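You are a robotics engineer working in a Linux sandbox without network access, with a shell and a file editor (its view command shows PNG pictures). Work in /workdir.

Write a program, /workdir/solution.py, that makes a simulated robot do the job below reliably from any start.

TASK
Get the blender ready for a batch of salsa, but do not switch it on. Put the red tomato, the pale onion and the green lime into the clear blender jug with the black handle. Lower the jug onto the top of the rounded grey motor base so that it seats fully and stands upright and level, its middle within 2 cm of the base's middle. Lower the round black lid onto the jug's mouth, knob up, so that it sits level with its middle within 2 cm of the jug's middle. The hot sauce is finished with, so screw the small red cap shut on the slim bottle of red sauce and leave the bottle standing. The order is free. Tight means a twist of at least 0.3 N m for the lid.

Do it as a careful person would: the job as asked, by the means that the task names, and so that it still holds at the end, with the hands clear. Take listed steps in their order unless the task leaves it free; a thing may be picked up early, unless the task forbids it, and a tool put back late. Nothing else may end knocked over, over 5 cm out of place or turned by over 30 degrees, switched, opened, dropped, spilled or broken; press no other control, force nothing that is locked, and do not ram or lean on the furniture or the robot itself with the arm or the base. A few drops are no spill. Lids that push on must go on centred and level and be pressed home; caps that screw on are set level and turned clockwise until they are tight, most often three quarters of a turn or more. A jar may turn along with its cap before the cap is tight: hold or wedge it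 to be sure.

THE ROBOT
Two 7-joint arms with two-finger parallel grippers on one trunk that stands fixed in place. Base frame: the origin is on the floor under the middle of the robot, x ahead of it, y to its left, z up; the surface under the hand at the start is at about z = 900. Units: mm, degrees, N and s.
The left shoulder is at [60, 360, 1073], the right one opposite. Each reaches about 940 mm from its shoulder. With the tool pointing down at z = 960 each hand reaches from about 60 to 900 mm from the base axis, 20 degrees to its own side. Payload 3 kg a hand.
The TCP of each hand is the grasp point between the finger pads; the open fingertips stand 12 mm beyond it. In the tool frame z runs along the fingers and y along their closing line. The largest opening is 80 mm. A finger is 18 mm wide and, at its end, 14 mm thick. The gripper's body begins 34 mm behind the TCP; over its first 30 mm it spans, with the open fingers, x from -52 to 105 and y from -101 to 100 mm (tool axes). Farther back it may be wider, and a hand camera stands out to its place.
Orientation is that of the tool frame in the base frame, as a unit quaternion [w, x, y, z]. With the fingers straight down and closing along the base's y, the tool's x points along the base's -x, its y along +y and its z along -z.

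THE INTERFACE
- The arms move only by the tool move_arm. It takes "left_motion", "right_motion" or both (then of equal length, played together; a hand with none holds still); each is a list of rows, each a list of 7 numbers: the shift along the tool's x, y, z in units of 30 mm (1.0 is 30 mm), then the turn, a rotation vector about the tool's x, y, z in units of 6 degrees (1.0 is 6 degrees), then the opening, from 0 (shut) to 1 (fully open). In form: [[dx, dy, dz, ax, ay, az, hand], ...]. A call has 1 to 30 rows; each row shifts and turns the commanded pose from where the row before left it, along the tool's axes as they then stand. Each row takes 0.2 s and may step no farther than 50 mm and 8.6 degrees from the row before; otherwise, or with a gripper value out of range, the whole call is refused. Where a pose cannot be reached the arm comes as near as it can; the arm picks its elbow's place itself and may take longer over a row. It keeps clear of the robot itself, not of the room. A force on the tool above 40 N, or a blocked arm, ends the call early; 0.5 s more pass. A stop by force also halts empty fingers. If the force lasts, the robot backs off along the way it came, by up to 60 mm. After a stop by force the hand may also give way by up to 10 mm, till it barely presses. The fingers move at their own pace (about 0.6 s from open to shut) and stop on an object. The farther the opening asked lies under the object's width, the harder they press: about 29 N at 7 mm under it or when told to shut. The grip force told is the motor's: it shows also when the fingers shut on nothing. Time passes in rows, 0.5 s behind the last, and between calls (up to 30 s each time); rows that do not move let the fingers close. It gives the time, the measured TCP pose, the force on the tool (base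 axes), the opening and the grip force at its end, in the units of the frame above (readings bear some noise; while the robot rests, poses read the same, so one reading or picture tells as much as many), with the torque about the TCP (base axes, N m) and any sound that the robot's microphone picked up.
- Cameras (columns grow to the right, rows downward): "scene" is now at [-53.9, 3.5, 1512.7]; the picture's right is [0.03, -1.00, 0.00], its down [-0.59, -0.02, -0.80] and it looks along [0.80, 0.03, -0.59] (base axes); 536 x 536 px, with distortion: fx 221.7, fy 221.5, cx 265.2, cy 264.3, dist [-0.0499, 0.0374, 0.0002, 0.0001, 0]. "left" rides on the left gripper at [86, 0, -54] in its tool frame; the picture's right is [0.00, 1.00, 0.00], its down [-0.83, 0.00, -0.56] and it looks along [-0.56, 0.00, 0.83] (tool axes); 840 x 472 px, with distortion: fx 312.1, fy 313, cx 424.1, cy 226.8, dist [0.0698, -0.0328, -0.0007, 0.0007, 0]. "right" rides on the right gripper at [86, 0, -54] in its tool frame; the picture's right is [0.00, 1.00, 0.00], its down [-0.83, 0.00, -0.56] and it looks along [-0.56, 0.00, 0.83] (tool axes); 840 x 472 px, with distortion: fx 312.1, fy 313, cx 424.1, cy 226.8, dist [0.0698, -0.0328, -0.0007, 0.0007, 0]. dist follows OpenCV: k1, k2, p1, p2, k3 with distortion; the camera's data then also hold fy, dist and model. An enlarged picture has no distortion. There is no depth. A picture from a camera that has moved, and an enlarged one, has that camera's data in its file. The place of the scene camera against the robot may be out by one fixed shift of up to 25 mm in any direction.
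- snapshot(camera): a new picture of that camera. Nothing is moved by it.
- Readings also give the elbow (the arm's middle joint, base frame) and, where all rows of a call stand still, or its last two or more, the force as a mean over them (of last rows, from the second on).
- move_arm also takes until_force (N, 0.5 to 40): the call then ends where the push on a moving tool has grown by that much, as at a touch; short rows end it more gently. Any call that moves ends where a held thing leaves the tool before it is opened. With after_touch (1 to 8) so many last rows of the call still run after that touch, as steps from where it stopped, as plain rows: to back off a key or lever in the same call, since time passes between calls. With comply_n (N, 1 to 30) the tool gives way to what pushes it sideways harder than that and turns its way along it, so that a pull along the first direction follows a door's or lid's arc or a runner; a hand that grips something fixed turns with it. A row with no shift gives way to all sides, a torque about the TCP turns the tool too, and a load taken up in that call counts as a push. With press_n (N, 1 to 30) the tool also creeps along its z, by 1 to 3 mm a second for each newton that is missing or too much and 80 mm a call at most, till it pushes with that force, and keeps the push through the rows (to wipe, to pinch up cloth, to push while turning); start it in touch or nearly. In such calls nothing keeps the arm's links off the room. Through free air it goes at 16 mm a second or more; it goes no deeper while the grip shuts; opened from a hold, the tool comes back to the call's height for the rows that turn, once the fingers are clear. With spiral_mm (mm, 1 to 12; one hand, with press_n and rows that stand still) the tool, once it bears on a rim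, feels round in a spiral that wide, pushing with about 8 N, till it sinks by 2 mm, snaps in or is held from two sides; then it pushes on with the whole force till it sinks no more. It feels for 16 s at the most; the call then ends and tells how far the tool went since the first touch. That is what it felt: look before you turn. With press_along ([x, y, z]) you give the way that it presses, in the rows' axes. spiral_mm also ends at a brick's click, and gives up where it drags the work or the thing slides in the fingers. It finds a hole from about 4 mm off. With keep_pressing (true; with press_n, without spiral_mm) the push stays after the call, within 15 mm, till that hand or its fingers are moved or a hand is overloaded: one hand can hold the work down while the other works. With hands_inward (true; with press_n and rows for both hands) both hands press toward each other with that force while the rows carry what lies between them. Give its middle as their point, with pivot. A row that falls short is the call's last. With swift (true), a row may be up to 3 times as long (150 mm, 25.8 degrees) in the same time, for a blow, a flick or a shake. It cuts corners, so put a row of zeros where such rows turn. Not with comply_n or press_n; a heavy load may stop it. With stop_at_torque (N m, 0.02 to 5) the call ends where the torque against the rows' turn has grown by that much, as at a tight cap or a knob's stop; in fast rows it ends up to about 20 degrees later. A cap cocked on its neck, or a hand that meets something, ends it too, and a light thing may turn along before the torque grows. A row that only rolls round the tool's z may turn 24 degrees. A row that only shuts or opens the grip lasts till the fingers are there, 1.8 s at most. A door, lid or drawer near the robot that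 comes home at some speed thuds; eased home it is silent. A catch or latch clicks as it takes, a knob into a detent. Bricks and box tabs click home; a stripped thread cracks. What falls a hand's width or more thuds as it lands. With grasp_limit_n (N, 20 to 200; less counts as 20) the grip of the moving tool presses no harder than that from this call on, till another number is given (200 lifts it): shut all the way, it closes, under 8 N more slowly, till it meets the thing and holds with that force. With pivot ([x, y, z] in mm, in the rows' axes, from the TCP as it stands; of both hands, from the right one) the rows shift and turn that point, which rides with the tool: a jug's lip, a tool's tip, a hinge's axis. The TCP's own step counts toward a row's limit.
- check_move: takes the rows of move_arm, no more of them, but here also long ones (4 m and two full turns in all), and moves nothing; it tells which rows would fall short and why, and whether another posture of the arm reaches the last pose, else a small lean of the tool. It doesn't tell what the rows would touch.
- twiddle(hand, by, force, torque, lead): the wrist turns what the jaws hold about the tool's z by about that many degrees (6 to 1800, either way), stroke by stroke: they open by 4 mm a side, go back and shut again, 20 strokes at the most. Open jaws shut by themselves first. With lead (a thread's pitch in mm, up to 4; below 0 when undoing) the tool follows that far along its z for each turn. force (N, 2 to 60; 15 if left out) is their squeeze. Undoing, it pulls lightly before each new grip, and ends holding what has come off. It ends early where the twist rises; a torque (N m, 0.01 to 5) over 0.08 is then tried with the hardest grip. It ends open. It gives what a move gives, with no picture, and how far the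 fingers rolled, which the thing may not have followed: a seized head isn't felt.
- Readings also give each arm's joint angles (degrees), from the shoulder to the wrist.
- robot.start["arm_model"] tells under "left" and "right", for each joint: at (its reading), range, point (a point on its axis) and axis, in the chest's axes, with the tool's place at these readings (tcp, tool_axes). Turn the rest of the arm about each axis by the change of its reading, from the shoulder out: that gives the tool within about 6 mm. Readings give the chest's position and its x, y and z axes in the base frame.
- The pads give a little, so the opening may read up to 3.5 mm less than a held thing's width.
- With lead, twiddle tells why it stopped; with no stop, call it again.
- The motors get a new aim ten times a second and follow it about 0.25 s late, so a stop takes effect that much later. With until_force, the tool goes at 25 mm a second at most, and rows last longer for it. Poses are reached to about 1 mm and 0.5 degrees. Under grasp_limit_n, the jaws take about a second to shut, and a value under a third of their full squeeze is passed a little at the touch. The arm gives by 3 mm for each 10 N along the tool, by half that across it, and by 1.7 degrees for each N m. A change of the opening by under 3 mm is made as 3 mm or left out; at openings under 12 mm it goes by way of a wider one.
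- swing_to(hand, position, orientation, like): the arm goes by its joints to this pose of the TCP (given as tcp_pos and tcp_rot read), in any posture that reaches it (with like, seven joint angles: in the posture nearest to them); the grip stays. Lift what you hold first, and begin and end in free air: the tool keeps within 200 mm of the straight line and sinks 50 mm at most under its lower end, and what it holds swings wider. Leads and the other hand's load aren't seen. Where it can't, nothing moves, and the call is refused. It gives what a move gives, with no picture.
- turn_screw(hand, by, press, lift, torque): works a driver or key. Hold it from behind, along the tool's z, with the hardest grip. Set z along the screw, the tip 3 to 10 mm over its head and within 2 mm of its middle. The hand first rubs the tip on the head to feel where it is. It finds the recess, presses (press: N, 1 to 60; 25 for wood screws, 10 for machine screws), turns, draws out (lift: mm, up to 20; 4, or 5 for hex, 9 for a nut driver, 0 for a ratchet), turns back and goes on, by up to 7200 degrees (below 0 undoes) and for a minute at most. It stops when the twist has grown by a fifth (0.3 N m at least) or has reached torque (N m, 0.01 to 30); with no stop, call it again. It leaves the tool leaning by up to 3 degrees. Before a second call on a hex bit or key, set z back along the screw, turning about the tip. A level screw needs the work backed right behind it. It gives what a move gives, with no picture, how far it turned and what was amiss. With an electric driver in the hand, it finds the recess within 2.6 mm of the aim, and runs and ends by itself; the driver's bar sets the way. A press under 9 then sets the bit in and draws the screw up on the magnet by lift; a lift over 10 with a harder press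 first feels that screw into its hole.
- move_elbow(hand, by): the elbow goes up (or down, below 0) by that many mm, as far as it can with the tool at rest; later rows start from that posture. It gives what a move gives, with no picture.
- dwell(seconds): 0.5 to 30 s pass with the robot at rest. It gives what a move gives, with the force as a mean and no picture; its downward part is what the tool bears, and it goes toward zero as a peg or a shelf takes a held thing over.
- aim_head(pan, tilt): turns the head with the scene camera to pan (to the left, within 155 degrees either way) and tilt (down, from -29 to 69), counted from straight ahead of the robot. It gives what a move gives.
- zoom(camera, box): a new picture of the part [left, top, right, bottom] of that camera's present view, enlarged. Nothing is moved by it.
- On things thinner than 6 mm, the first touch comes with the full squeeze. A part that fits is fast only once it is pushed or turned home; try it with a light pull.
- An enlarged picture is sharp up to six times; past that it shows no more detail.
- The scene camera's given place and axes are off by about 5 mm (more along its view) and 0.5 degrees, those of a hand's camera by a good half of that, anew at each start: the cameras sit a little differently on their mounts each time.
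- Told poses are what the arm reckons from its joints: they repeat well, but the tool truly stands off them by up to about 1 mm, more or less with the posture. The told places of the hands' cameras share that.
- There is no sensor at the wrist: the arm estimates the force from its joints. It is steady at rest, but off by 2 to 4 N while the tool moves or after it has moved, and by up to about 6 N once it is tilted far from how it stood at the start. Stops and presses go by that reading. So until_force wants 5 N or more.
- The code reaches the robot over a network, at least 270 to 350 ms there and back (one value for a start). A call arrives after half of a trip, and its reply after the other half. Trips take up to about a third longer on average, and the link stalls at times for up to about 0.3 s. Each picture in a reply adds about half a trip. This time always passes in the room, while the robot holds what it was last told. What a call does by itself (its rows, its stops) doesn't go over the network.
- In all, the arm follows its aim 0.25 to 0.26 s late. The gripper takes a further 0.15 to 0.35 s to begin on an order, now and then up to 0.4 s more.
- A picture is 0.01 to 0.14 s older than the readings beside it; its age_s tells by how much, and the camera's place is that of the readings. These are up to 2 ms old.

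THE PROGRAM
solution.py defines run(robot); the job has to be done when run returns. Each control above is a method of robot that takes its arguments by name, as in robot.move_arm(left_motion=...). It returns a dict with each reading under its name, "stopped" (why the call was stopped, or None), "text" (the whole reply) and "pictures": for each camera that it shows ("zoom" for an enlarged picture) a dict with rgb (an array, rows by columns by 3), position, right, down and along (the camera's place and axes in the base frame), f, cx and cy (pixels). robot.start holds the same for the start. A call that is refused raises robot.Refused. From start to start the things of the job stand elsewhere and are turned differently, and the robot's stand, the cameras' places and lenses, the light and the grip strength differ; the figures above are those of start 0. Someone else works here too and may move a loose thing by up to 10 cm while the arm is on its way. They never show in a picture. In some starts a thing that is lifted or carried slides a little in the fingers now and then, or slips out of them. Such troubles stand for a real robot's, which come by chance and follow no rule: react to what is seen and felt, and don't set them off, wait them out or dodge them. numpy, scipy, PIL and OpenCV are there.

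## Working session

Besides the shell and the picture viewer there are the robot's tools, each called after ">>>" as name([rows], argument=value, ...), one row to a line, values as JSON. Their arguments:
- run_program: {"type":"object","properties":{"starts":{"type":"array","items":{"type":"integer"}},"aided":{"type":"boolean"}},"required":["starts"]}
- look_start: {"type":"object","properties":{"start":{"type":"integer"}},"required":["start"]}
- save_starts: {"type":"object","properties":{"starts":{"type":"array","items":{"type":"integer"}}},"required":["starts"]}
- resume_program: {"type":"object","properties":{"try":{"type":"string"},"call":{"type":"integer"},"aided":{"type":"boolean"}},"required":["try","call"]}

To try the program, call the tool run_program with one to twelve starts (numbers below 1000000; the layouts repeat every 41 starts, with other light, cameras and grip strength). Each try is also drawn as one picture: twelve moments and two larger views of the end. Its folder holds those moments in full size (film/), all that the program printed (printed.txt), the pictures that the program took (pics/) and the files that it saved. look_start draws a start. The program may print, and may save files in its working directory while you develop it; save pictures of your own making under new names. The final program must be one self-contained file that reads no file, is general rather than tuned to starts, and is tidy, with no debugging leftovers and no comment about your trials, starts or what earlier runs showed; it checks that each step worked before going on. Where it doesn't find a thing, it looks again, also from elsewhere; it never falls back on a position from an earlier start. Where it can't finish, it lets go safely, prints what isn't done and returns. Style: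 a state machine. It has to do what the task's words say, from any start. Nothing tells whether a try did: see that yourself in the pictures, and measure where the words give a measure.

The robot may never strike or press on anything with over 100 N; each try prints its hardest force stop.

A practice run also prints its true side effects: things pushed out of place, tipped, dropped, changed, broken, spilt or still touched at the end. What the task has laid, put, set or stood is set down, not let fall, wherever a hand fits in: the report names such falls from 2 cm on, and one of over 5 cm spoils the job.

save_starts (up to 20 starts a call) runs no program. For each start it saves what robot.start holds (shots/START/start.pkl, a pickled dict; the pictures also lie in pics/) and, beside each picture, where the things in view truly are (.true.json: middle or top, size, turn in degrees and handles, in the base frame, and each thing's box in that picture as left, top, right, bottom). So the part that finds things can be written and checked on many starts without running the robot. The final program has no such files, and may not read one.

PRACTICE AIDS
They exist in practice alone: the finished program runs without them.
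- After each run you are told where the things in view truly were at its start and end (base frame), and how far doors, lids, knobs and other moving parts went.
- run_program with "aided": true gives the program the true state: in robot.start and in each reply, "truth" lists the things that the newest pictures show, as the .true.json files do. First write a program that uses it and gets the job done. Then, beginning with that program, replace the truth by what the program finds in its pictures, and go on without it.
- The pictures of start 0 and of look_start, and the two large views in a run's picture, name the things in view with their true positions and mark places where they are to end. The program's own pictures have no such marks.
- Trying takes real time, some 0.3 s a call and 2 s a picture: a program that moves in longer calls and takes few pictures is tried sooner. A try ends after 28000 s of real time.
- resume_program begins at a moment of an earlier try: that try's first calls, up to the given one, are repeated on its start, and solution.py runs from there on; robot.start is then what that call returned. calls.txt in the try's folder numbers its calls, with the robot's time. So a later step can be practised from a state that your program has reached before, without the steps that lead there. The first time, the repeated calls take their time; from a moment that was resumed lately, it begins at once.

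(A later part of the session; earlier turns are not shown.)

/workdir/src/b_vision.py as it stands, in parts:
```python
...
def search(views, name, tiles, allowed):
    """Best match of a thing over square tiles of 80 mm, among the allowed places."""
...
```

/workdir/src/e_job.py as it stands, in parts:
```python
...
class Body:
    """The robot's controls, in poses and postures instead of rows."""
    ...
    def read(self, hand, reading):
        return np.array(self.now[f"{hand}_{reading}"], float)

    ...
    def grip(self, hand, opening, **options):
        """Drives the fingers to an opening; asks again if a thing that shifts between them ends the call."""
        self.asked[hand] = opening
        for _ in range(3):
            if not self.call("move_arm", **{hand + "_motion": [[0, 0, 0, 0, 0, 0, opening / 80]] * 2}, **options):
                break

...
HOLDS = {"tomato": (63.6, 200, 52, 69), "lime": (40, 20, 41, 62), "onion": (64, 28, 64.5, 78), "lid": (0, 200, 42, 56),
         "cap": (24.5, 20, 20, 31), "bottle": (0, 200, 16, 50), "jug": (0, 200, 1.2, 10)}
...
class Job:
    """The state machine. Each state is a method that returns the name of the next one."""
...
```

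```bash
cd /workdir && cat > dev/tom.py <<'EOF'
import glob,re
for f in sorted(glob.glob('/workdir/runs/*/log.txt')):
    L=open(f).read().split('\n'); on=False; out=[]
    for l in L:
        if 'PLAN' in l:
            on=' tomato ->' in l
            if on: out.append('|lean '+l.split('lean ')[1].split()[0])
        if not on: continue
        t=l.split()
        if len(t)==3 and t[2] in('GRASP','CARRY','LOWER','RELEASE','RECOVER','SURVEY'): out.append(t[2][:3]); st=t[2]
        m=re.search(r'op ([\d.]+) gf ([-\d.]+)',l)
        if m and out and any(x in out for x in('GRA',)) and st in('GRASP','CARRY','LOWER') and float(m[1])<66: out.append(f'{m[1]}/{m[2]}'+('!' if 'left the' in l else ''))
    if out: print(f.split('/')[-2],' '.join(out).replace(' REL SUR',''))
EOF
python3 dev/tom.py | tail -62 | cut -c1-230
```

```text
025_start6 |lean 0.0 GRA 64.2/0.4 63.7/1.2 63.2/2.4 CAR 63.2/2.1 63.2/2.1 63.2/1.9 62.6/0.0! 62.6/0.0 REC SUR
025_start7 |lean 15.0 GRA 58.1/16.8! 64.0/0.0 64.0/0.0 61.0/2.8 CAR 61.0/3.1 61.0/3.9 61.0/3.4 61.0/2.8 LOW 61.0/2.8
025_start8 |lean 0.0 GRA 64.2/0.5 63.5/1.1 63.1/1.4 61.6/4.5! 61.6/4.7 CAR 61.6/5.4 61.6/4.5 61.6/4.7 61.6/4.9 LOW 61.6/5.2
025_start9 |lean -15.0 GRA 64.0/0.8 63.6/1.8 CAR 63.2/0.2 REC SUR |lean -15.0 GRA 64.4/0.3 63.2/2.8! 63.2/3.2 CAR 63.2/3.4 63.2/3.6 63.2/2.9 63.2/3.5 LOW 63.2/3.7
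038_start10 |lean 0.0 GRA 64.4/2.1 64.4/1.5 62.9/0.1! 63.6/2.3 63.6/3.1 CAR 63.6/3.0 63.6/2.4 63.6/2.5 63.6/3.1 LOW 63.6/2.4
038_start11 |lean 0.0 GRA 62.1/2.9 62.1/3.1 CAR 62.1/3.3 62.1/3.1 62.1/3.3 62.1/2.7 LOW 62.1/2.8
038_start12 |lean 0.0 GRA 63.4/3.1! 63.4/3.1 63.4/2.8 CAR 63.4/2.9 63.4/3.0 63.4/2.8 63.4/3.0 LOW 63.4/3.1
038_start13 |lean 0.0 GRA 63.0/2.7! 63.0/3.4 63.0/3.1 CAR 63.0/3.1 63.0/3.2 63.0/3.1 63.0/3.3 LOW 63.0/2.8
038_start14 |lean -15.0 GRA 63.0/4.3 63.0/4.4 CAR 63.0/4.0 63.0/4.1 63.0/4.0 63.0/4.1 LOW 63.0/4.5
038_start15 |lean 15.0 GRA 63.2/3.4 63.2/2.8 CAR 63.2/3.1 63.2/3.5 63.2/3.7 63.2/3.5 LOW 63.2/3.3
038_start16 |lean -15.0 GRA 61.9/2.2 61.9/2.6 CAR 61.9/3.0 61.9/1.8 61.9/2.6 LOW 61.9/2.1
038_start7 |lean 0.0 GRA 62.2/3.3 62.2/2.9 CAR 62.2/3.9 62.2/3.5 62.2/3.7 62.2/3.7 LOW 62.2/3.7
039_start17 |lean 0.0 GRA 62.5/3.5 62.7/4.4 CAR 62.7/3.7 62.5/3.5 62.7/3.4 62.7/4.2 LOW 62.5/3.7
039_start18 |lean -30.0 GRA 62.2/3.0 62.2/3.5 CAR 62.2/2.5 62.2/2.2 62.2/3.1 LOW 62.2/3.2
039_start19 |lean 0.0 GRA 62.2/3.5 62.2/3.1 CAR 62.2/2.9 62.2/3.1 62.2/3.6 62.2/3.0 LOW 62.2/3.6
039_start20 |lean 0.0 GRA 62.2/3.4 62.2/3.1 CAR 62.2/3.3 62.2/3.0 62.2/2.8 62.2/3.2 LOW 62.2/3.3
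039_start21 |lean 0.0 GRA 64.4/2.7 64.4/3.0 CAR 64.4/2.3 64.4/2.8 64.4/2.1 64.4/2.1 LOW 64.4/2.3
039_start22 |lean 0.0 GRA 64.0/0.1 64.1/0.4 62.8/0.0 62.8/0.2 60.5/2.9 60.5/2.6 CAR 60.5/2.9 60.5/3.0 60.5/2.5 60.5/3.2 LOW 60.5/2.2
039_start23 |lean 0.0 GRA 62.4/3.4 62.4/3.3 CAR 62.4/2.5 62.4/3.5 62.4/3.2 62.4/3.4 LOW 62.4/3.4
039_start24 |lean 0.0 GRA 62.2/3.3 62.2/2.2 CAR 62.1/2.4 62.1/1.8 62.1/2.4 62.1/1.8 LOW 62.1/1.7
039_start25 |lean 0.0 GRA 63.4/3.6! 63.4/4.2 63.4/3.3 CAR 63.4/3.4 63.4/3.2 63.4/3.3 63.4/4.0 LOW 63.4/3.4
039_start26 |lean 0.0 GRA 62.4/3.0 62.4/2.7 CAR 62.4/2.1 62.4/2.1 62.4/2.3 62.0/2.5 LOW 62.0/2.3
039_start27 |lean 0.0 GRA 62.9/4.3! 62.9/4.2 62.9/4.6 CAR 62.7/4.1 62.7/4.1 62.9/4.3 62.9/4.2 LOW 62.7/3.7
039_start28 |lean 0.0 GRA 63.8/1.2! 64.2/2.2 64.2/2.0 64.2/2.7 64.2/2.6 CAR 64.2/2.2 64.2/2.6 64.2/2.9 64.2/3.2 LOW 64.2/2.7
047_start29 |lean 0.0 GRA 62.4/2.9 62.4/2.7 CAR 62.4/2.3 62.4/3.2 62.4/3.4 62.4/3.3 LOW 62.4/3.1
047_start30 |lean 0.0 GRA 62.1/2.7 62.1/2.9 CAR 62.4/3.6 62.1/3.8 62.1/3.4 62.1/3.4 LOW 62.1/3.0
047_start31 |lean -15.0 GRA 64.0/0.2 62.0/2.2 63.2/1.7 63.2/2.2 63.0/2.2 63.0/2.0 58.8/17.0! 62.2/2.5 62.2/2.2 61.5/3.6 61.5/4.7 CAR 61.5/3.9 61.5/3.8 61.5/3.6 61.5/3.9 LOW 61.5/4.1
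047_start32 |lean -30.0 GRA 64.2/2.9 64.2/2.5 CAR 64.2/2.2 64.2/2.2 64.2/2.1 64.2/2.5 LOW 64.2/2.5
047_start33 |lean 15.0 GRA 62.8/3.7 62.8/3.2 CAR 62.8/3.6 62.6/4.1 62.8/3.6 62.6/3.7 LOW 62.6/3.6
047_start34 |lean 0.0 GRA 64.0/1.8 64.0/2.2 64.0/2.0 64.0/2.1 62.9/4.0 62.9/3.3 CAR 62.9/3.9 62.9/3.0 62.9/2.8 62.9/3.9 LOW 62.9/3.1
047_start35 |lean 15.0 GRA 63.9/0.3 63.9/0.2 61.4/3.2 61.4/3.1 CAR 61.4/3.1 61.4/3.3 61.4/3.0 61.4/3.3 LOW 61.4/3.1
047_start36 |lean 0.0 GRA 63.4/3.2! 63.4/3.0 63.4/3.4 CAR 63.4/2.5 63.4/2.9 63.4/2.9 63.4/2.8 LOW 63.4/3.2
047_start37 |lean 0.0 GRA 63.2/3.4 63.2/3.4 CAR 63.2/2.9 63.2/2.9 63.2/3.1 63.2/3.6 LOW 63.2/3.0
047_start38 |lean 0.0 GRA 63.6/1.0! 64.0/2.8 64.0/2.6 CAR 64.0/2.6 64.0/2.8 64.0/3.1 64.0/2.8 LOW 64.0/2.3
047_start39 |lean 0.0 GRA 64.0/2.0! 64.3/2.0 64.3/2.3 64.0/2.6 64.0/2.6 CAR 64.0/3.0 64.0/2.6 64.0/2.6 64.0/2.0 LOW 64.0/2.4
047_start40 |lean 0.0 GRA 64.4/1.5 64.4/1.7 64.0/2.0 64.0/2.0 61.1/19.8! 63.0/1.7 63.0/1.8 62.7/1.3 62.7/1.0 65.7/0.1 61.7/3.1 61.7/3.1 CAR 61.7/3.0 61.7/2.6 61.7/3.0 61.7/2.4 LOW 61.7/2.5
048_start0 |lean 0.0 GRA 62.2/3.3 62.2/2.4 CAR 62.2/3.1 62.2/2.5 62.2/2.1 62.2/3.0 LOW 62.2/2.8
048_start1 |lean 0.0 GRA 62.4/3.1 62.4/3.4 CAR 62.2/2.7 62.2/3.9 62.2/3.2 62.2/2.7 LOW 62.2/3.2
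048_start2 |lean 0.0 GRA 64.2/1.7 64.0/1.7 63.7/2.2 63.7/2.7 CAR 63.7/2.2 63.7/2.6 53.3/0.1! 63.4/0.1 REC SUR
048_start20 |lean 0.0 GRA 62.9/3.6! 62.9/4.1 62.9/3.7 CAR 62.7/3.6 62.9/3.2 62.7/3.1 62.9/3.5 LOW 62.7/3.3
048_start29 |lean 0.0 GRA 58.9/16.1! 64.0/0.3 64.0/0.2 62.8/0.5 62.8/1.1 62.0/1.5 62.0/1.3 65.9/0.0 61.6/1.5 61.6/2.0 65.5/0.0 61.2/1.8 61.2/1.9 65.1/0.1 60.1/4.4 60.1/4.7 CAR 60.1/4.2 60.1/4.2 60.1/4.1 60.1/4.3 LOW 60.1/4.5
048_start3 |lean 0.0 GRA 62.6/3.0 62.6/3.0 CAR 62.6/3.1 62.6/2.6 62.6/2.2 62.6/3.3 LOW 62.6/2.9
048_start34 |lean 0.0 GRA 64.2/1.3 64.2/0.9 63.4/2.4 63.4/2.9 CAR 63.4/2.6 63.4/2.4 63.4/3.3 63.4/2.8 LOW 63.4/2.7
048_start35 |lean 0.0 GRA 62.6/3.5 62.6/3.4 CAR 62.6/3.1 62.6/3.3 62.6/3.0 62.6/2.3 LOW 62.6/3.0
048_start38 |lean 0.0 GRA 63.6/1.3 63.8/1.1 63.4/1.6 63.4/1.4 63.1/2.6 63.1/2.1 62.3/2.6 62.5/2.7 CAR 62.5/3.4 62.5/2.9 62.5/3.5 62.5/3.7 LOW 62.5/2.9
048_start4 |lean 0.0 GRA 64.1/0.3 64.1/0.2 62.6/1.2! 62.6/1.5 62.6/2.0 62.3/1.8 62.3/2.1 61.9/1.9 61.9/2.6 61.9/2.7 61.9/2.2 CAR 61.7/2.4 61.7/2.6 61.7/2.6 61.9/3.4 LOW 61.9/2.6
048_start5 |lean 0.0 GRA 63.3/3.6! 63.3/3.8 63.3/2.9 CAR 63.3/3.8 63.3/3.4 63.3/3.4 63.3/3.8 LOW 63.3/3.5
048_start6 |lean 0.0 GRA 63.9/0.3 63.9/0.8 61.0/5.7! 61.0/5.3 61.0/5.6 CAR 61.0/5.5 61.0/5.6 61.0/5.7 61.0/5.5 LOW 61.0/5.2
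049_start1008 |lean 0.0 GRA 64.0/0.2 64.0/0.3 61.6/3.1 61.6/3.3 CAR 61.6/3.1 61.6/3.3 61.6/3.4 61.6/3.6 LOW 61.6/3.0
049_start1009 |lean 0.0 GRA 62.1/3.3 62.1/2.8 CAR 62.1/3.0 62.1/3.7 62.1/3.1 62.1/3.1 LOW 62.1/3.1
049_start1010 |lean 0.0 GRA 62.7/3.9 62.7/3.9 CAR 62.7/3.9 62.7/4.0 62.7/3.6 62.7/3.4 LOW 62.7/3.7
049_start1011 |lean 0.0 GRA 63.7/0.4 63.7/0.8 60.5/6.9! 62.3/3.2 62.3/3.1 CAR 62.3/2.6 62.3/2.6 62.3/2.4 62.3/2.8 LOW 62.3/2.9
049_start1012 |lean 0.0 GRA 62.9/3.9 62.9/3.8 CAR 62.9/4.2 62.9/3.6 62.9/4.1 62.9/3.5 LOW 62.9/3.4
049_start1013 |lean 0.0 GRA 62.3/3.1 62.3/3.7 CAR 62.3/3.3 62.3/3.7 62.3/3.4 62.3/3.5 LOW 62.3/2.9
049_start1014 |lean 0.0 GRA 64.0/0.2 63.8/0.5 62.7/1.4! 63.1/2.1 63.1/2.1 63.1/2.1 63.1/2.6 65.9/0.0 62.3/3.9 62.3/3.5 CAR 62.3/3.0 62.3/3.3 62.3/3.5 62.3/3.5 LOW 62.3/3.5
049_start43 |lean 0.0 GRA 63.9/0.2 63.9/0.1 61.5/3.4 61.5/3.6 CAR 61.5/2.5 61.5/3.1 61.5/3.7 61.5/3.4 LOW 61.5/2.9
049_start49 |lean 0.0 GRA 62.3/2.8 62.3/2.9 CAR 62.3/2.5 62.3/2.7 62.3/3.1 62.3/2.8 LOW 62.3/3.0
049_start50 |lean -15.0 GRA 62.7/2.9 62.7/2.7 CAR 62.7/3.1 62.7/3.2 62.7/3.1 62.7/2.8 LOW 62.7/2.7
049_start54 |lean 0.0 GRA 63.8/0.6 63.8/0.7 61.2/6.5! 61.1/6.5 61.1/6.3 CAR 61.0/6.2 61.1/6.6 61.0/5.8 61.0/6.6 LOW 61.0/6.9
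049_start70 |lean 0.0 GRA 63.5/2.5! 63.5/3.1 63.5/3.0 CAR 63.5/3.2 63.5/3.1 63.5/2.7 63.5/3.0 LOW 63.5/2.7
051_start2059 |lean -15.0 GRA 62.6/2.9 62.6/2.5 CAR 62.2/2.4 62.6/2.7 62.2/3.4 62.2/3.1 LOW 62.2/2.2
058_start3015 |lean -15.0 GRA 62.7/3.5 62.7/3.8 CAR 62.7/3.3 62.7/3.5 62.7/3.2 62.7/3.1 LOW 62.7/3.4
```

```bash
cd /workdir && grep -il "tomato" runs/*/printed.txt | head -30; for d in runs/00* runs/01*; do echo -n "$(basename $d) "; done; echo; grep -l "tomato" runs/0[01]*/solution.py | wc -l; grep -h -i "crush\|dent\|bruis" -r runs/*/printed.txt dev/*.py dev/*.sh src/*.py | sort | uniq -c | head; grep -n "TOMATO\|\"tomato\"" dev/final_v2.py
```

```text
runs/004_start0/printed.txt
runs/007_start24/printed.txt
runs/010_start41/printed.txt
runs/012_start0/printed.txt
runs/019_start0/printed.txt
runs/019_start1/printed.txt
runs/025_start10/printed.txt
runs/025_start6/printed.txt
runs/025_start9/printed.txt
runs/048_start2/printed.txt
runs/059_start3024/printed.txt
004_start0 005_start0 006_start0 007_start24 008_start0 009_start0 009_start15 009_start24 009_start30 009_start4 009_start7 010_start0 010_start41 011_start4 012_start0 013_start3 014_start13 014_start36 015_start0 016_start0 016_start4 017_start0 018_start0 019_start0 019_start1 019_start3 
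12
      3         """Shuts a little farther each time till the tomato is just held: asked for more, the jaws would crush it."""
14:FRUITS = ("onion", "lime", "tomato")
220:    "tomato": [("red", 1, egg(32.5, 32.5, 24.5, 25, 0.85))],
237:RED_HULLS = {"tomato": egg(36, 36, 28, 25), "bottle": turned((26, 0), (26, 120), (17, 170))}
500:    "tomato": [(0, 0, 33, 0, 54)], "lime": [(0, 0, 28, 0, 46)], "onion": [(0, 0, 37, 0, 58), (0, 0, 15, 0, 78)],
516:    "tomato": [(0, 0, 27, 33)], "lime": [(0, 0, 25, 28)], "onion": [(0, 0, 35, 38)], "cap": [(0, 0, 12, 14)],
612:    "tomato": (80, (-30, -15, 0, 15, 30, 45), 0, 0.3), "lime": (76, (-30, -15, 0, 15, 30, 45), 15, 0.1),
672:        height += {"tomato": 21, "lid": 26.5 + tip, "cap": 3.5 + tip, "bottle": 162}[name]
673:        short += 2 * (name == "tomato")
1133:    "lime": "the lime is not in the jug", "tomato": "the tomato is not in the jug", "lid": "the lid is not on the jug",
1142:SCORES = {"tomato": (0.3, 0.45), "lime": (0.3, 0.45), "onion": (0.25, 0.35), "lid": (0.28, 0.4),
1146:HOLDS = {"tomato": (63.6, 200, 52, 69), "lime": (40, 20, 41, 62), "onion": (64, 28, 64.5, 78), "lid": (0, 200, 42, 56),
1238:        if plan.name == "tomato":
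```

```bash
cd /workdir && for r in 004_start0 007_start24 010_start0 010_start41 012_start0 019_start0 019_start1; do echo "== $r"; grep -i "tomato" -A6 runs/$r/printed.txt | cut -c1-200 | head -24; done; for r in 006_start0 007_start24 010_start41 012_start0 015_start0; do echo "== $r"; grep -n -i "tomato\|grasp_limit" runs/$r/solution.py | cut -c1-200 | head -8; done
```

```text
== 004_start0
[{'name': 'tomato', 'centre': [522.0, -209.0, 925.0], 'size': [66.0, 66.0, 50.0], 'yaw': 128.0, 'tilt': 0, 'foot_top_z': [900.0, 950.0]}, {'name': 'blender jug', 'centre': [663.0, 152.0, 1003.0], 'siz
['Refused', 'start']
go right t 2.2 tgt [ 520. -246. 1200.] at [519.6, -246.4, 1200.5] F [0.4, -0.8, 1.6] T [-0.03, -0.18, 0.05] op 79.9 gf 0.0 q [5.3, -16.0, 7.4, 116.8, 2.1, 79.2, 12.1] stop None []
clock: 2.2
left_tcp_pos: [390.4, 126.7, 1415.0]
left_tcp_rot: [-0.001, 0.0, 1.0, 0.0]
left_ft_force: [-0.4, -0.5, -0.5]
== 007_start24
   truth tomato [[326.0, -25.0, 925.0], 106.0, 5, [897.0, 953.0]]
go left t 76.3 tgt [ 325.  -25. 1320.] at [325.7, -25.4, 1319.3] dR [ 0.  -0.2 -0.2] F [0.3, -0.9, -2.3] T [0.11, 0.17, 0.07] op 42.6 gf 31.1 q [19.0, -15.7, 29.6, 96.4, 7.7, 97.1, 48.5] stop None ['s
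   truth tomato [[326.0, -25.0, 1321.0], 106.0, 4, [1293.0, 1348.0]]
go left t 79.2 tgt [ 540.   80. 1320.] at [540.5, 80.2, 1319.7] dR [-0.1  0.2  0.2] F [-0.3, -0.8, -2.9] T [0.09, 0.01, 0.03] op 42.6 gf 31.0 q [11.1, 4.0, 20.2, 76.8, -1.2, 99.5, 31.3] stop None ['st
go left t 83.7 tgt [ 540.   80. 1230.] at [540.3, 79.5, 1230.2] dR [-0.1  0.1  0.2] F [1.1, -0.3, -0.8] T [0.21, 0.1, -0.12] op 42.6 gf 31.5 q [10.5, -0.8, 19.5, 95.9, 0.4, 84.8, 30.2] stop None ['sto
grip left t 85.6 tgt None at [540.4, 79.6, 1229.9] dR [-0.1  0.1  0.2] F [0.8, -0.3, 0.2] T [0.21, 0.04, -0.13] op 79.5 gf 0.0 q [10.5, -0.7, 19.5, 95.9, 0.4, 84.9, 30.2] stop None ['heard: thud', 'st
   truth tomato [[541.0, 78.0, 1075.0], 107.0, 9, [1044.0, 1106.0]]
   truth onion [[339.0, 181.0, 939.0], -90.0, 7, [895.0, 982.0]]
   truth blender jug [[699.0, 271.0, 1003.0], -142.0, 0, [900.0, 1105.0]]
go left t 87.6 tgt [ 540.   80. 1320.] at [540.1, 79.7, 1318.9] dR [-0.1  0.1  0.2] F [0.6, 0.7, -2.4] T [0.05, 0.15, 0.05] op 79.5 gf 0.2 q [11.4, 3.8, 20.0, 77.2, -1.2, 99.2, 31.3] stop None ['stops
go left t 89.7 tgt [ 505.  268. 1320.] at [505.5, 267.4, 1320.0] dR [-0.2  0.1  0.1] F [0.0, 0.1, -1.4] T [0.07, 0.01, -0.02] op 79.5 gf 0.0 q [2.4, -15.6, 7.4, 98.5, 2.2, 97.0, 10.0] stop None ['stop
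go left t 92.5 tgt [505. 268. 980.] at [504.8, 267.6, 979.8] dR [0.  0.  0.1] F [0.2, 0.7, -0.1] T [-0.02, -0.09, 0.01] op 79.5 gf 0.0 q [2.9, -8.5, 8.8, 143.1, 1.8, 45.4, 10.5] stop None ['stops so f
go left t 96.1 tgt [505. 268. 925.] at [505.2, 268.3, 936.8] dR [0. 0. 0.] F [0.7, -0.7, -0.2] T [0.14, -0.14, 0.01] op 79.5 gf 0.0 q [2.8, -3.5, 8.9, 145.1, 0.8, 38.4, 11.2] stop stopped in row 13 (l
== 010_start0
== 010_start41
   truth tomato [[757.0, 221.0, 1008.0], 122.0, 59, [956.0, 1061.0]]
   truth blender jug [[737.0, 182.0, 1003.0], -75.0, 0, [900.0, 1105.0]]
go left t 79.1 tgt [495. 204. 938.] at [511.8, 221.6, 1151.7] dR [0. 0. 0.] F [-0.7, 0.4, 1.1] T [-0.06, -0.33, -0.02] op 79.9 gf 0.1 q [11.4, -16.1, 5.9, 124.2, -1.1, 71.2, 16.3] stop stopped in row 
grip left t 81.3 tgt None at [512.1, 221.4, 1152.0] dR [-0.1  0.1  0. ] F [-0.5, 0.6, 0.3] T [-0.03, -0.12, -0.09] op 0.0 gf 23.4 q [11.4, -16.0, 5.9, 124.1, -0.9, 71.3, 16.2] stop None ['stops so far
go left t 82.5 tgt [ 495.  204. 1170.] at [495.4, 203.4, 1170.2] dR [-0.3  0.1 -0.2] F [0.9, 1.0, 1.1] T [0.05, 0.17, -0.07] op 0.0 gf 23.2 q [12.4, -17.8, 6.4, 123.0, 2.3, 74.8, 17.6] stop None ['sto
   truth blender lid [[495.0, 204.0, 919.0], 97.0, 0, [900.0, 939.0]]
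go left t 86.1 tgt [ 663.  177. 1170.] at [663.3, 176.4, 1169.8] dR [-0.3  0.3 -0.3] F [-1.1, -0.1, -0.1] T [-0.11, -0.21, -0.14] op 0.0 gf 23.5 q [11.5, 13.0, 6.0, 87.0, -1.0, 80.3, 17.3] stop None [
== 012_start0
   truth tomato [[729.0, -120.0, 1163.0], 167.0, 70, [1120.0, 1207.0]]
   truth blender jug [[706.0, -125.0, 1153.0], -89.0, 0, [1050.0, 1255.0]]
go right 120.5 [486.2, 198.5, 957.7] F [-0.5, -2.1, 2.4] T [-0.15, 0.0, 0.18] op 79.9 gf 0.1 None []
go right 122.1 [491.0, 202.3, 942.7] F [-1.2, -1.7, 3.0] T [-0.36, -0.07, 0.15] op 79.9 gf 0.0 None []
go right 123.1 [490.8, 202.2, 943.5] F [-1.2, -1.8, 2.7] T [-0.21, -0.07, 0.18] op 79.9 gf 0.1 None []
grip right 124.9 [490.8, 202.2, 943.5] F [-1.2, -1.8, 2.7] T [-0.21, -0.07, 0.18] op 0.0 gf 21.4 None []
go right 128.0 [477.4, 149.2, 1107.5] F [-1.1, -1.5, 0.5] T [-0.1, -0.27, 0.08] op 0.0 gf 21.4 None []
== 019_start0
carry: the tomato is not in the hand
Not done: the jug is not on the motor base.
== 019_start1
carry: the tomato is not in the hand
lower: the jug is not where it was expected
lower: the jug is not where it was expected
lower: the jug is not where it was expected
lower: the jug is not where it was expected
lower: the jug is not where it was expected
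Not done: the tomato is not in the jug.
== 006_start0
== 007_start24
156:    b.grip('left',0); tj(b,'tomato')
157:    b.go('left',[325,-25,1320],R); tj(b,'tomato',cam='left',name='tomato')
160:    b.grip('left',1);tj(b,'tomato,onion,blender jug')
== 010_start41
163:        fruit('left','tomato',ax,1105,922,0.77)
== 012_start0
151:        fruit('tomato',[522,-209,925],0.765,45,15)
== 015_start0
```

```bash
cd /workdir && cat dev/build.sh && cat > dev/tomtest_tail.py <<'EOF'

# ======== tomato squeeze experiment
_TARGET={(325,-25):3.3,(447,-269):4.5,(478,-226):4.5,(508,-248):6,(486,-316):6,(476,-223):7.5,(495,-180):9,(541,-239):3.3,(490,231):11,(417,-304):14,(453,-170):20,(509,-191):3.3}
def _feel(self):
    hand, body = self.plan.hand, self.body
    if self.target==20:
        body.grip(hand,50,grasp_limit_n=20); body.grip(hand,50); print('limit20',body.read(hand,'opening'),body.read(hand,'grip_force')); return
    while body.asked[hand] > 50:
        first = body.read(hand, "grip_force")
        body.grip(hand, body.asked[hand])
        force = (first + body.read(hand, "grip_force")) / 2
        if self.target < force < self.target+4: return
        opening = body.asked[hand] - (1 if force < self.target-1.2 else 0.6)
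        body.grip(hand, opening + 5)
        body.grip(hand, opening)
Job.feel_for_tomato=_feel
HOLDS['tomato']=(63.6,200,45,69)
_c2=Body.call
def _c3(self,control,**a):
    r=_c2(self,control,**a)
    if control=='move_arm':
        h='left' if 'left_motion' in a else 'right'
        if self.asked[h]<65: print(f"{self.asked[h]:.1f}:{self.read(h,'opening')}/{self.read(h,'grip_force')}{'!' if r else ''}",end=' ')
    return r
Body.call=_c3
def run(robot):
    j=Job(robot); j.steps=['tomato']
    c=[t for t in robot.start['truth'] if t['name']=='tomato'][0]['centre']
    j.target=_TARGET[min(_TARGET,key=lambda k:abs(k[0]-c[0])+abs(k[1]-c[1]))]; print('target',j.target)
    j.report=lambda:'end'
    j.run()
EOF
cat src/a_head.py src/b_vision.py src/c_model.py src/d_plan.py src/e_job.py dev/debug_tail.py dev/tomtest_tail.py > solution.py; python3 -c "import ast;ast.parse(open('solution.py').read())"
```

```text
#!/bin/bash
cd /workdir; cat src/a_head.py src/b_vision.py src/c_model.py src/d_plan.py src/e_job.py > solution.py
[ "$1" = final ] || cat dev/debug_tail.py >> solution.py
python3 -m py_compile solution.py && wc -l solution.py
```

>>> run_program(starts=[3018,3020,3022,3023,3024,3025,3026,3027], aided=true)

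```text
start 3018: the program ran to its end; ended at 112 s after 43 calls; force stops 0; side effects: none; picture: runs/061_start3018/film.png
truly, at the start (base frame, mm): tomato middle [447.0, -269.0, 925.0], turned 110.0 degrees; blender jug middle [841.0, 83.0, 1003.0], turned -90.0 degrees; onion middle [414.0, 88.0, 939.0], turned -147.0 degrees; lime middle [475.0, -134.0, 923.0], turned 85.0 degrees; blender middle [620.0, -90.0, 975.0], turned -90.0 degrees; blender lid middle [604.0, 146.0, 919.0], turned 130.0 degrees; hot sauce bottle middle [597.0, -231.0, 991.0], turned 134.0 degrees; blender drive middle [620.0, -90.0, 1046.0], turned to -0.0 degrees (shut 0.0, open 180.0); blender speed dial middle [527.0, -90.0, 985.0], turned to 0.0 degrees (shut 0.0, open 120.0); microwave time dial middle [433.0, 361.0, 1057.0], turned to 0.0 degrees (shut 0.0, open 330.0)
truly, at the end (base frame, mm): tomato middle [861.0, 106.0, 955.0], turned 126.0 degrees; blender jug middle [841.0, 83.0, 1003.0], turned -90.0 degrees; onion middle [414.0, 88.0, 939.0], turned -147.0 degrees; lime middle [475.0, -134.0, 923.0], turned 85.0 degrees; blender middle [620.0, -90.0, 975.0], turned -90.0 degrees; blender lid middle [604.0, 146.0, 919.0], turned 130.0 degrees; hot sauce bottle middle [597.0, -231.0, 991.0], turned 134.0 degrees; microwave time dial middle [433.0, 361.0, 1057.0], turned to 0.0 degrees (shut 0.0, open 330.0)
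truly, parts that move: blender drive turns from 0 (shut) to 180 (open) degrees: -0 at the start, -0 to -0 on the way, -0 at the end; blender speed dial turns from 0 (shut) to 120 (open) degrees: 0 at the start, 0 to 0 on the way, 0 at the end; microwave time dial turns from 0 (shut) to 330 (open) degrees: 0 at the start, 0 to 0 on the way, 0 at the end; microwave start button slides from 0 (shut) to 2 (open) mm: -0 at the start, -0 to -0 on the way, -0 at the end; microwave stop button slides from 0 (shut) to 2 (open) mm: -0 at the start, -0 to -0 on the way, -0 at the end
target 4.5
63.6:62.4/3.2 63.6:62.4/2.5 62.6:63.0/2.0 62.6:63.0/2.2 61.6:62.2/3.0 61.6:62.2/2.7 60.6:61.6/4.4 60.6:61.6/3.6 60.0:61.3/5.1 60.0:61.3/4.9 60.0:61.3/4.6 60.0:61.3/5.2 60.0:61.3/4.8 60.0:61.3/4.7 60.0:61.3/4.2

start 3020: the program ran to its end; ended at 149 s after 68 calls; force stops 0; side effects: tomato broken; picture: runs/061_start3020/film.png
truly, at the start (base frame, mm): tomato middle [508.0, -248.0, 925.0], turned 3.0 degrees; blender jug middle [727.0, 131.0, 1003.0], turned -90.0 degrees; onion middle [513.0, 38.0, 939.0], turned -137.0 degrees; lime middle [507.0, -127.0, 923.0], turned -178.0 degrees; blender middle [690.0, -114.0, 975.0], turned -83.0 degrees; blender lid middle [514.0, 223.0, 919.0], turned -25.0 degrees; hot sauce bottle middle [653.0, -264.0, 991.0], turned -75.0 degrees; microwave time dial middle [483.0, 362.0, 1057.0], turned to 0.0 degrees (shut 0.0, open 330.0); blender drive middle [690.0, -114.0, 1046.0], turned to -0.0 degrees (shut 0.0, open 180.0); microwave start button middle [492.0, 340.0, 949.0], slid to -0.0 (shut 0.0, open 2.0); blender speed dial middle [598.0, -126.0, 985.0], turned to 0.0 degrees (shut 0.0, open 120.0);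 microwave stop button middle [492.0, 384.0, 949.0], slid to -0.0 (shut 0.0, open 2.0)
truly, at the end (base frame, mm): tomato middle [731.0, 147.0, 957.0], turned -59.0 degrees; blender jug middle [727.0, 131.0, 1003.0], turned -90.0 degrees; onion middle [513.0, 38.0, 939.0], turned -137.0 degrees; lime middle [507.0, -127.0, 923.0], turned -178.0 degrees; blender middle [690.0, -114.0, 975.0], turned -83.0 degrees; blender lid middle [514.0, 223.0, 919.0], turned -25.0 degrees; hot sauce bottle middle [653.0, -264.0, 991.0], turned -75.0 degrees; microwave time dial middle [483.0, 362.0, 1057.0], turned to 0.0 degrees (shut 0.0, open 330.0)
truly, parts that move: microwave time dial turns from 0 (shut) to 330 (open) degrees: 0 at the start, 0 to 0 on the way, 0 at the end; blender drive turns from 0 (shut) to 180 (open) degrees: -0 at the start, -0 to -0 on the way, -0 at the end; microwave start button slides from 0 (shut) to 2 (open) mm: -0 at the start, -0 to -0 on the way, -0 at the end; blender speed dial turns from 0 (shut) to 120 (open) degrees: 0 at the start, 0 to 0 on the way, 0 at the end; microwave stop button slides from 0 (shut) to 2 (open) mm: -0 at the start, -0 to -0 on the way, -0 at the end
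target 6
63.6:62.3/4.1 63.6:62.3/4.0 62.6:62.7/2.6 62.6:62.7/2.8 61.6:61.6/5.5! 61.6:61.6/5.5 61.6:61.6/5.7 61.0:61.6/4.6 61.0:61.6/4.5 60.0:60.8/5.1! 60.0:60.8/5.3 60.0:60.8/5.5 64.4:64.2/1.0 59.4:58.9/0.4! 59.4:54.3/20.2 59.4:59.7/0.7 63.8:63.8/0.1 58.8:58.9/0.4 58.8:58.9/1.0 62.8:63.1/0.1 57.8:57.0/4.7! 57.8:57.0/4.4 57.8:57.0/4.5 61.8:61.9/0.1 56.8:57.0/4.8 56.8:57.0/4.7! 56.8:57.0/5.5! 56.8:57.0/4.9 61.2:60.8/0.0 56.2:57.0/5.0 56.2:57.0/4.6 60.6:61.2/0.0 55.6:56.6/5.9 55.6:56.6/6.8 55.6:56.6/6.1 55.6:56.6/6.4 55.6:56.6/6.2 55.6:56.6/5.9 55.6:56.6/5.7

start 3022: the program ran to its end; ended at 164 s after 76 calls; force stops 0; side effects: tomato broken; picture: runs/061_start3022/film.png
truly, at the start (base frame, mm): tomato middle [476.0, -223.0, 925.0], turned -8.0 degrees; blender jug middle [694.0, 176.0, 1003.0], turned -90.0 degrees; onion middle [416.0, 32.0, 939.0], turned 112.0 degrees; lime middle [448.0, -111.0, 923.0], turned -27.0 degrees; blender middle [620.0, -90.0, 975.0], turned -90.0 degrees; blender lid middle [434.0, 218.0, 919.0], turned -74.0 degrees; hot sauce bottle middle [617.0, -275.0, 991.0], turned 12.0 degrees; blender drive middle [620.0, -90.0, 1046.0], turned to -0.0 degrees (shut 0.0, open 180.0); blender speed dial middle [527.0, -90.0, 985.0], turned to 0.0 degrees (shut 0.0, open 120.0); microwave time dial middle [433.0, 361.0, 1057.0], turned to 0.0 degrees (shut 0.0, open 330.0)
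truly, at the end (base frame, mm): tomato middle [687.0, 213.0, 956.0], turned -73.0 degrees; blender jug middle [694.0, 176.0, 1003.0], turned -90.0 degrees; onion middle [416.0, 32.0, 939.0], turned 112.0 degrees; lime middle [448.0, -111.0, 923.0], turned -27.0 degrees; blender middle [620.0, -90.0, 975.0], turned -90.0 degrees; blender lid middle [434.0, 218.0, 919.0], turned -74.0 degrees; hot sauce bottle middle [617.0, -275.0, 991.0], turned 12.0 degrees; microwave time dial middle [433.0, 361.0, 1057.0], turned to 0.0 degrees (shut 0.0, open 330.0)
truly, parts that move: blender drive turns from 0 (shut) to 180 (open) degrees: -0 at the start, -0 to -0 on the way, -0 at the end; blender speed dial turns from 0 (shut) to 120 (open) degrees: 0 at the start, 0 to 0 on the way, 0 at the end; microwave time dial turns from 0 (shut) to 330 (open) degrees: 0 at the start, 0 to 0 on the way, 0 at the end; microwave start button slides from 0 (shut) to 2 (open) mm: -0 at the start, -0 to -0 on the way, -0 at the end; microwave stop button slides from 0 (shut) to 2 (open) mm: -0 at the start, -0 to -0 on the way, -0 at the end; microwave turntable turns from 0 (shut) to 90 (open) degrees: 0 at the start, 0 to 0 on the way, 0 at the end
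target 7.5
63.6:62.8/3.1 63.6:62.6/3.8 62.6:62.6/4.0 62.6:62.6/4.1! 62.6:62.6/4.1 61.6:62.6/4.1 61.6:62.6/3.6 60.6:62.2/5.3 60.6:62.2/5.1 64.6:65.3/1.2 59.6:61.3/6.6 59.6:61.3/7.1 64.0:64.2/1.9 59.0:59.8/6.3! 59.0:59.9/6.5 59.0:59.9/6.5 63.4:63.1/1.0 58.4:58.8/2.2! 58.4:58.6/1.3 58.4:58.6/1.1 62.4:62.6/0.0 57.4:53.0/20.6! 57.4:57.8/0.7 57.4:57.8/0.8 61.4:61.9/0.0 56.4:52.4/20.5! 56.4:56.9/0.3 56.4:56.9/0.6 60.4:61.0/0.0 55.4:55.0/3.8! 55.4:55.0/3.5 55.4:55.0/3.5 59.4:59.0/0.0 54.4:55.0/3.5 54.4:55.0/3.4 58.4:58.0/0.0 53.4:54.4/5.1 53.4:54.4/5.6 57.4:57.4/0.0 52.4:54.1/6.5 52.4:54.1/6.5 56.8:57.1/0.0 51.8:53.3/9.6 51.8:53.3/8.8 51.8:53.3/9.6 51.8:53.3/9.7 51.8:53.3/9.5 51.8:53.3/9.8 51.8:53.3/9.4

start 3023: the program ran to its end; ended at 118 s after 46 calls; force stops 0; side effects: none; picture: runs/061_start3023/film.png
truly, at the start (base frame, mm): tomato middle [495.0, -180.0, 925.0], turned 76.0 degrees; blender jug middle [655.0, 200.0, 1003.0], turned -90.0 degrees; onion middle [459.0, 81.0, 939.0], turned -174.0 degrees; lime middle [402.0, -113.0, 923.0], turned -94.0 degrees; blender middle [704.0, -27.0, 975.0], turned -138.0 degrees; blender lid middle [460.0, 230.0, 919.0], turned -90.0 degrees; hot sauce bottle middle [772.0, -219.0, 991.0], turned 8.0 degrees; microwave time dial middle [433.0, 411.0, 1057.0], turned to 0.0 degrees (shut 0.0, open 330.0); blender drive middle [704.0, -27.0, 1046.0], turned to -0.0 degrees (shut 0.0, open 180.0)
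truly, at the end (base frame, mm): tomato middle [643.0, 237.0, 956.0], turned 129.0 degrees; blender jug middle [655.0, 200.0, 1003.0], turned -90.0 degrees; onion middle [459.0, 81.0, 939.0], turned -174.0 degrees; lime middle [402.0, -113.0, 923.0], turned -94.0 degrees; blender middle [704.0, -27.0, 975.0], turned -138.0 degrees; blender lid middle [460.0, 230.0, 919.0], turned -90.0 degrees; hot sauce bottle middle [772.0, -219.0, 991.0], turned 8.0 degrees; microwave time dial middle [433.0, 411.0, 1057.0], turned to 0.0 degrees (shut 0.0, open 330.0)
truly, parts that move: microwave time dial turns from 0 (shut) to 330 (open) degrees: 0 at the start, 0 to 0 on the way, 0 at the end; blender drive turns from 0 (shut) to 180 (open) degrees: -0 at the start, -0 to -0 on the way, -0 at the end; blender speed dial turns from 0 (shut) to 120 (open) degrees: 0 at the start, 0 to 0 on the way, 0 at the end; microwave start button slides from 0 (shut) to 2 (open) mm: -0 at the start, -0 to -0 on the way, -0 at the end; microwave stop button slides from 0 (shut) to 2 (open) mm: -0 at the start, -0 to -0 on the way, -0 at the end
target 9
63.6:64.1/0.7 63.6:64.1/0.1 62.6:62.3/3.1! 62.6:62.3/3.9 62.6:62.3/3.6 61.6:62.3/3.1 61.6:62.3/2.9 60.6:61.9/4.6 60.6:61.9/4.7 64.6:64.8/0.0 59.6:60.8/6.4 59.6:60.8/6.4 63.6:64.1/1.2 58.6:60.5/7.2 58.6:60.5/7.0 62.6:63.4/2.1 57.6:59.8/10.2 57.6:59.8/9.8 57.6:59.8/10.1 57.6:59.8/10.1 57.6:59.8/10.1 57.6:59.8/9.8 57.6:59.8/9.5

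start 3024: the program ran to its end; ended at 97 s after 37 calls; force stops 0; side effects: none; picture: runs/061_start3024/film.png
truly, at the start (base frame, mm): tomato middle [541.0, -239.0, 925.0], turned -180.0 degrees; blender jug middle [825.0, 81.0, 1003.0], turned -90.0 degrees; onion middle [436.0, 54.0, 939.0], turned 7.0 degrees; lime middle [593.0, 42.0, 923.0], turned -174.0 degrees; blender middle [620.0, -90.0, 975.0], turned -90.0 degrees; blender lid middle [441.0, 214.0, 919.0], turned -110.0 degrees; hot sauce bottle middle [398.0, -133.0, 991.0], turned 105.0 degrees; microwave time dial middle [433.0, 362.0, 1057.0], turned to 0.0 degrees (shut 0.0, open 330.0); blender drive middle [620.0, -90.0, 1046.0], turned to -0.0 degrees (shut 0.0, open 180.0); blender speed dial middle [527.0, -90.0, 985.0], turned to 0.0 degrees (shut 0.0, open 120.0)
truly, at the end (base frame, mm): tomato middle [840.0, 123.0, 962.0], turned -54.0 degrees; blender jug middle [825.0, 81.0, 1003.0], turned -90.0 degrees; onion middle [436.0, 54.0, 939.0], turned 7.0 degrees; lime middle [593.0, 42.0, 923.0], turned -174.0 degrees; blender middle [620.0, -90.0, 975.0], turned -90.0 degrees; blender lid middle [441.0, 214.0, 919.0], turned -110.0 degrees; hot sauce bottle middle [398.0, -133.0, 991.0], turned 105.0 degrees; microwave time dial middle [433.0, 362.0, 1057.0], turned to 0.0 degrees (shut 0.0, open 330.0)
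truly, parts that move: microwave time dial turns from 0 (shut) to 330 (open) degrees: 0 at the start, 0 to 0 on the way, 0 at the end; blender drive turns from 0 (shut) to 180 (open) degrees: -0 at the start, -0 to -0 on the way, -0 at the end; blender speed dial turns from 0 (shut) to 120 (open) degrees: 0 at the start, 0 to 0 on the way, 0 at the end
target 3.3
63.6:62.8/2.3 63.6:62.8/2.9 63.0:63.4/2.2 63.0:63.4/1.4 62.0:62.6/2.7 62.0:62.6/2.6 61.4:61.5/2.1! 61.4:62.2/2.9 61.4:62.2/4.0 61.4:62.2/3.3 61.4:62.2/3.2 61.4:62.2/3.5 61.4:62.2/3.6 61.4:62.2/2.9

start 3025: the program ran to its end; ended at 220 s after 103 calls; force stops 0; side effects: tomato broken; picture: runs/061_start3025/film.png
truly, at the start (base frame, mm): tomato middle [490.0, 231.0, 925.0], turned 158.0 degrees; blender jug middle [550.0, 638.0, 1003.0], turned -45.0 degrees; onion middle [360.0, 373.0, 939.0], turned -85.0 degrees; lime middle [506.0, 424.0, 923.0], turned -32.0 degrees; blender middle [767.0, 503.0, 975.0], turned 125.0 degrees; blender lid middle [363.0, 581.0, 919.0], turned -141.0 degrees; hot sauce bottle middle [403.0, 267.0, 991.0], turned 77.0 degrees; right wall cupboard door middle [510.0, 617.0, 1799.0], turned to 0.0 degrees (shut 0.0, open 108.0)
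truly, at the end (base frame, mm): tomato middle [540.0, 679.0, 954.0], turned -150.0 degrees; blender jug middle [550.0, 638.0, 1003.0], turned -45.0 degrees; onion middle [360.0, 373.0, 939.0], turned -85.0 degrees; lime middle [506.0, 424.0, 923.0], turned -32.0 degrees; blender middle [767.0, 503.0, 975.0], turned 125.0 degrees; blender lid middle [363.0, 581.0, 919.0], turned -141.0 degrees; hot sauce bottle middle [403.0, 267.0, 991.0], turned 77.0 degrees
truly, parts that move: right wall cupboard door turns from 0 (shut) to 108 (open) degrees: 0 at the start, 0 to 0 on the way, 0 at the end; blender drive turns from 0 (shut) to 180 (open) degrees: -0 at the start, -0 to -0 on the way, -0 at the end; right steel cupboard sliding door slides from 0 (shut) to 440 (open) mm: 0 at the start, 0 to 0 on the way, 0 at the end; blender speed dial turns from 0 (shut) to 120 (open) degrees: 0 at the start, 0 to 0 on the way, 0 at the end; microwave time dial turns from 0 (shut) to 330 (open) degrees: 0 at the start, 0 to 0 on the way, 0 at the end; microwave start button slides from 0 (shut) to 2 (open) mm: -0 at the start, -0 to -0 on the way, -0 at the end; microwave stop button slides from 0 (shut) to 2 (open) mm: -0 at the start, -0 to -0 on the way, -0 at the end
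target 11
63.6:63.2/3.4! 63.6:63.2/3.6 63.6:63.2/3.6 62.6:63.2/3.7 62.6:63.2/4.0 61.6:56.7/17.7! 61.6:62.0/0.7 61.6:62.0/0.2 60.6:60.8/0.3 60.6:60.8/0.4 64.6:64.8/0.0 59.6:54.6/18.4! 59.6:54.9/18.0 59.6:60.1/0.3 63.6:63.9/0.1 58.6:53.9/18.8! 58.6:57.4/2.2 58.6:59.2/1.5 62.6:63.2/0.0 57.6:57.0/3.2! 57.6:57.0/3.4 57.6:57.0/3.8 61.6:61.1/0.0 56.6:52.4/21.0! 56.6:56.7/1.3 56.6:57.4/0.7 60.6:60.8/0.1 55.6:51.5/21.5! 55.6:53.0/26.3 55.6:56.1/1.6 55.6:55.8/0.2 carry: the tomato is not in the hand
63.6:63.2/0.0 63.6:63.5/0.4 62.6:62.6/0.8 62.6:62.6/1.0 61.6:62.0/1.3 61.6:62.0/1.7 60.6:60.8/4.0! 60.6:60.8/3.7 60.6:60.8/3.6! 60.6:60.8/3.6 64.6:64.8/0.1 59.6:60.8/4.1 59.6:60.8/4.4 63.6:63.9/0.2 58.6:60.1/4.9 58.6:60.1/5.3 62.6:63.2/0.2 57.6:59.2/8.6 57.6:59.2/8.3 61.6:60.5/4.7 56.6:58.3/11.3 56.6:58.3/11.4 56.6:58.3/11.0 56.6:58.3/11.0 56.6:58.3/11.8 56.6:58.3/11.2 56.6:58.3/11.2

start 3026: the program ran to its end; ended at 167 s after 81 calls; force stops 0; side effects: tomato broken; picture: runs/061_start3026/film.png
truly, at the start (base frame, mm): tomato middle [417.0, -304.0, 925.0], turned -89.0 degrees; blender jug middle [747.0, 144.0, 1003.0], turned -90.0 degrees; onion middle [467.0, -8.0, 939.0], turned -8.0 degrees; lime middle [653.0, -163.0, 923.0], turned -8.0 degrees; blender middle [794.0, -139.0, 975.0], turned 95.0 degrees; blender lid middle [455.0, 147.0, 919.0], turned -12.0 degrees; hot sauce bottle middle [566.0, -272.0, 991.0], turned 147.0 degrees; microwave time dial middle [433.0, 312.0, 1057.0], turned to 0.0 degrees (shut 0.0, open 330.0)
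truly, at the end (base frame, mm): tomato middle [765.0, 186.0, 956.0], turned -63.0 degrees; blender jug middle [747.0, 145.0, 1003.0], turned -90.0 degrees; onion middle [467.0, -8.0, 939.0], turned -8.0 degrees; lime middle [653.0, -163.0, 923.0], turned -8.0 degrees; blender middle [794.0, -139.0, 975.0], turned 95.0 degrees; blender lid middle [455.0, 147.0, 919.0], turned -12.0 degrees; hot sauce bottle middle [566.0, -272.0, 991.0], turned 147.0 degrees; microwave time dial middle [433.0, 312.0, 1057.0], turned to 0.0 degrees (shut 0.0, open 330.0); microwave door middle [458.0, 556.0, 1051.0], turned to 0.0 degrees (shut 0.0, open 100.0)
truly, parts that move: microwave time dial turns from 0 (shut) to 330 (open) degrees: 0 at the start, 0 to 0 on the way, 0 at the end; microwave door turns from 0 (shut) to 100 (open) degrees: 0 at the start, 0 to 0 on the way, 0 at the end; microwave start button slides from 0 (shut) to 2 (open) mm: -0 at the start, -0 to -0 on the way, -0 at the end; microwave stop button slides from 0 (shut) to 2 (open) mm: -0 at the start, -0 to -0 on the way, -0 at the end; blender drive turns from 0 (shut) to 180 (open) degrees: -0 at the start, -0 to -0 on the way, -0 at the end; microwave turntable turns from 0 (shut) to 90 (open) degrees: 0 at the start, 0 to 0 on the way, 0 at the end
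target 14
63.6:64.0/0.1 63.6:64.0/0.3 62.6:62.5/1.7! 62.6:62.7/2.0 62.6:62.5/1.8 61.6:57.0/15.3! 61.6:61.6/0.4 61.6:61.6/0.1 60.6:59.5/3.7 60.6:59.5/3.6 64.6:64.5/0.0 59.6:59.4/3.2! 59.6:59.4/3.7 59.6:59.4/3.4 63.6:63.4/0.0 58.6:58.3/7.3! 58.6:58.3/6.8 58.6:58.3/6.8 62.6:62.2/0.0 57.6:57.3/10.0! 57.6:57.3/10.1 57.6:57.3/10.3 61.6:61.5/0.4 56.6:54.4/24.9! 56.6:56.5/0.5 56.6:56.5/1.2 60.6:60.6/0.1 55.6:51.6/18.8! 55.6:56.1/0.9 55.6:55.9/0.1 59.6:60.1/0.0 54.6:54.1/3.2! 54.6:54.1/3.6 54.6:54.1/3.4 58.6:58.2/0.1 53.6:54.3/3.2 53.6:54.3/3.7 57.6:57.3/0.0 52.6:49.5/20.5! 52.6:52.6/1.7 52.6:52.6/2.1 56.6:56.7/0.0 51.6:51.8/4.0 51.6:51.8/4.4! 51.6:51.8/4.0 55.6:55.6/0.1 50.6:51.0/2.5! 50.6:51.1/3.4 50.6:51.1/3.0 54.6:54.1/0.0 49.6:50.5/4.5 49.6:50.5/3.9 49.6:50.5/4.2 49.6:50.5/4.0 49.6:50.5/3.9 49.6:50.5/4.0

start 3027: the program ran to its end; ended at 98 s after 29 calls; force stops 0; side effects: tomato broken; picture: runs/061_start3027/film.png
truly, at the start (base frame, mm): tomato middle [453.0, -170.0, 925.0], turned -24.0 degrees; blender jug middle [764.0, 219.0, 1003.0], turned -90.0 degrees; onion middle [603.0, -1.0, 939.0], turned 29.0 degrees; lime middle [450.0, 69.0, 923.0], turned 159.0 degrees; blender middle [807.0, -46.0, 975.0], turned 11.0 degrees; blender lid middle [517.0, 274.0, 919.0], turned -134.0 degrees; hot sauce bottle middle [647.0, -202.0, 991.0], turned 23.0 degrees; microwave time dial middle [483.0, 412.0, 1057.0], turned to 0.0 degrees (shut 0.0, open 330.0)
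truly, at the end (base frame, mm): tomato middle [754.0, 259.0, 955.0], turned -17.0 degrees; blender jug middle [764.0, 219.0, 1003.0], turned -90.0 degrees; onion middle [603.0, -1.0, 939.0], turned 29.0 degrees; lime middle [450.0, 69.0, 923.0], turned 159.0 degrees; blender middle [807.0, -46.0, 975.0], turned 11.0 degrees; blender lid middle [517.0, 274.0, 919.0], turned -134.0 degrees; hot sauce bottle middle [647.0, -202.0, 991.0], turned 23.0 degrees; microwave time dial middle [483.0, 412.0, 1057.0], turned to 0.0 degrees (shut 0.0, open 330.0)
truly, parts that move: microwave time dial turns from 0 (shut) to 330 (open) degrees: 0 at the start, 0 to 0 on the way, 0 at the end; blender drive turns from 0 (shut) to 180 (open) degrees: -0 at the start, -0 to -0 on the way, -0 at the end; microwave start button slides from 0 (shut) to 2 (open) mm: -0 at the start, -0 to -0 on the way, -0 at the end; blender speed dial turns from 0 (shut) to 120 (open) degrees: 0 at the start, 0 to 0 on the way, 0 at the end; microwave stop button slides from 0 (shut) to 2 (open) mm: -0 at the start, -0 to -0 on the way, -0 at the end; microwave door turns from 0 (shut) to 100 (open) degrees: 0 at the start, 0 to 0 on the way, 0 at the end; microwave turntable turns from 0 (shut) to 90 (open) degrees: 0 at the start, 0 to 0 on the way, 0 at the end
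target 20
63.6:62.0/2.7 50.0:55.6/15.7 50.0:52.8/15.6 limit20 52.8 15.6
50.0:52.8/15.6 50.0:52.8/15.7 50.0:52.8/15.9 50.0:52.8/15.8 50.0:52.8/15.1
```

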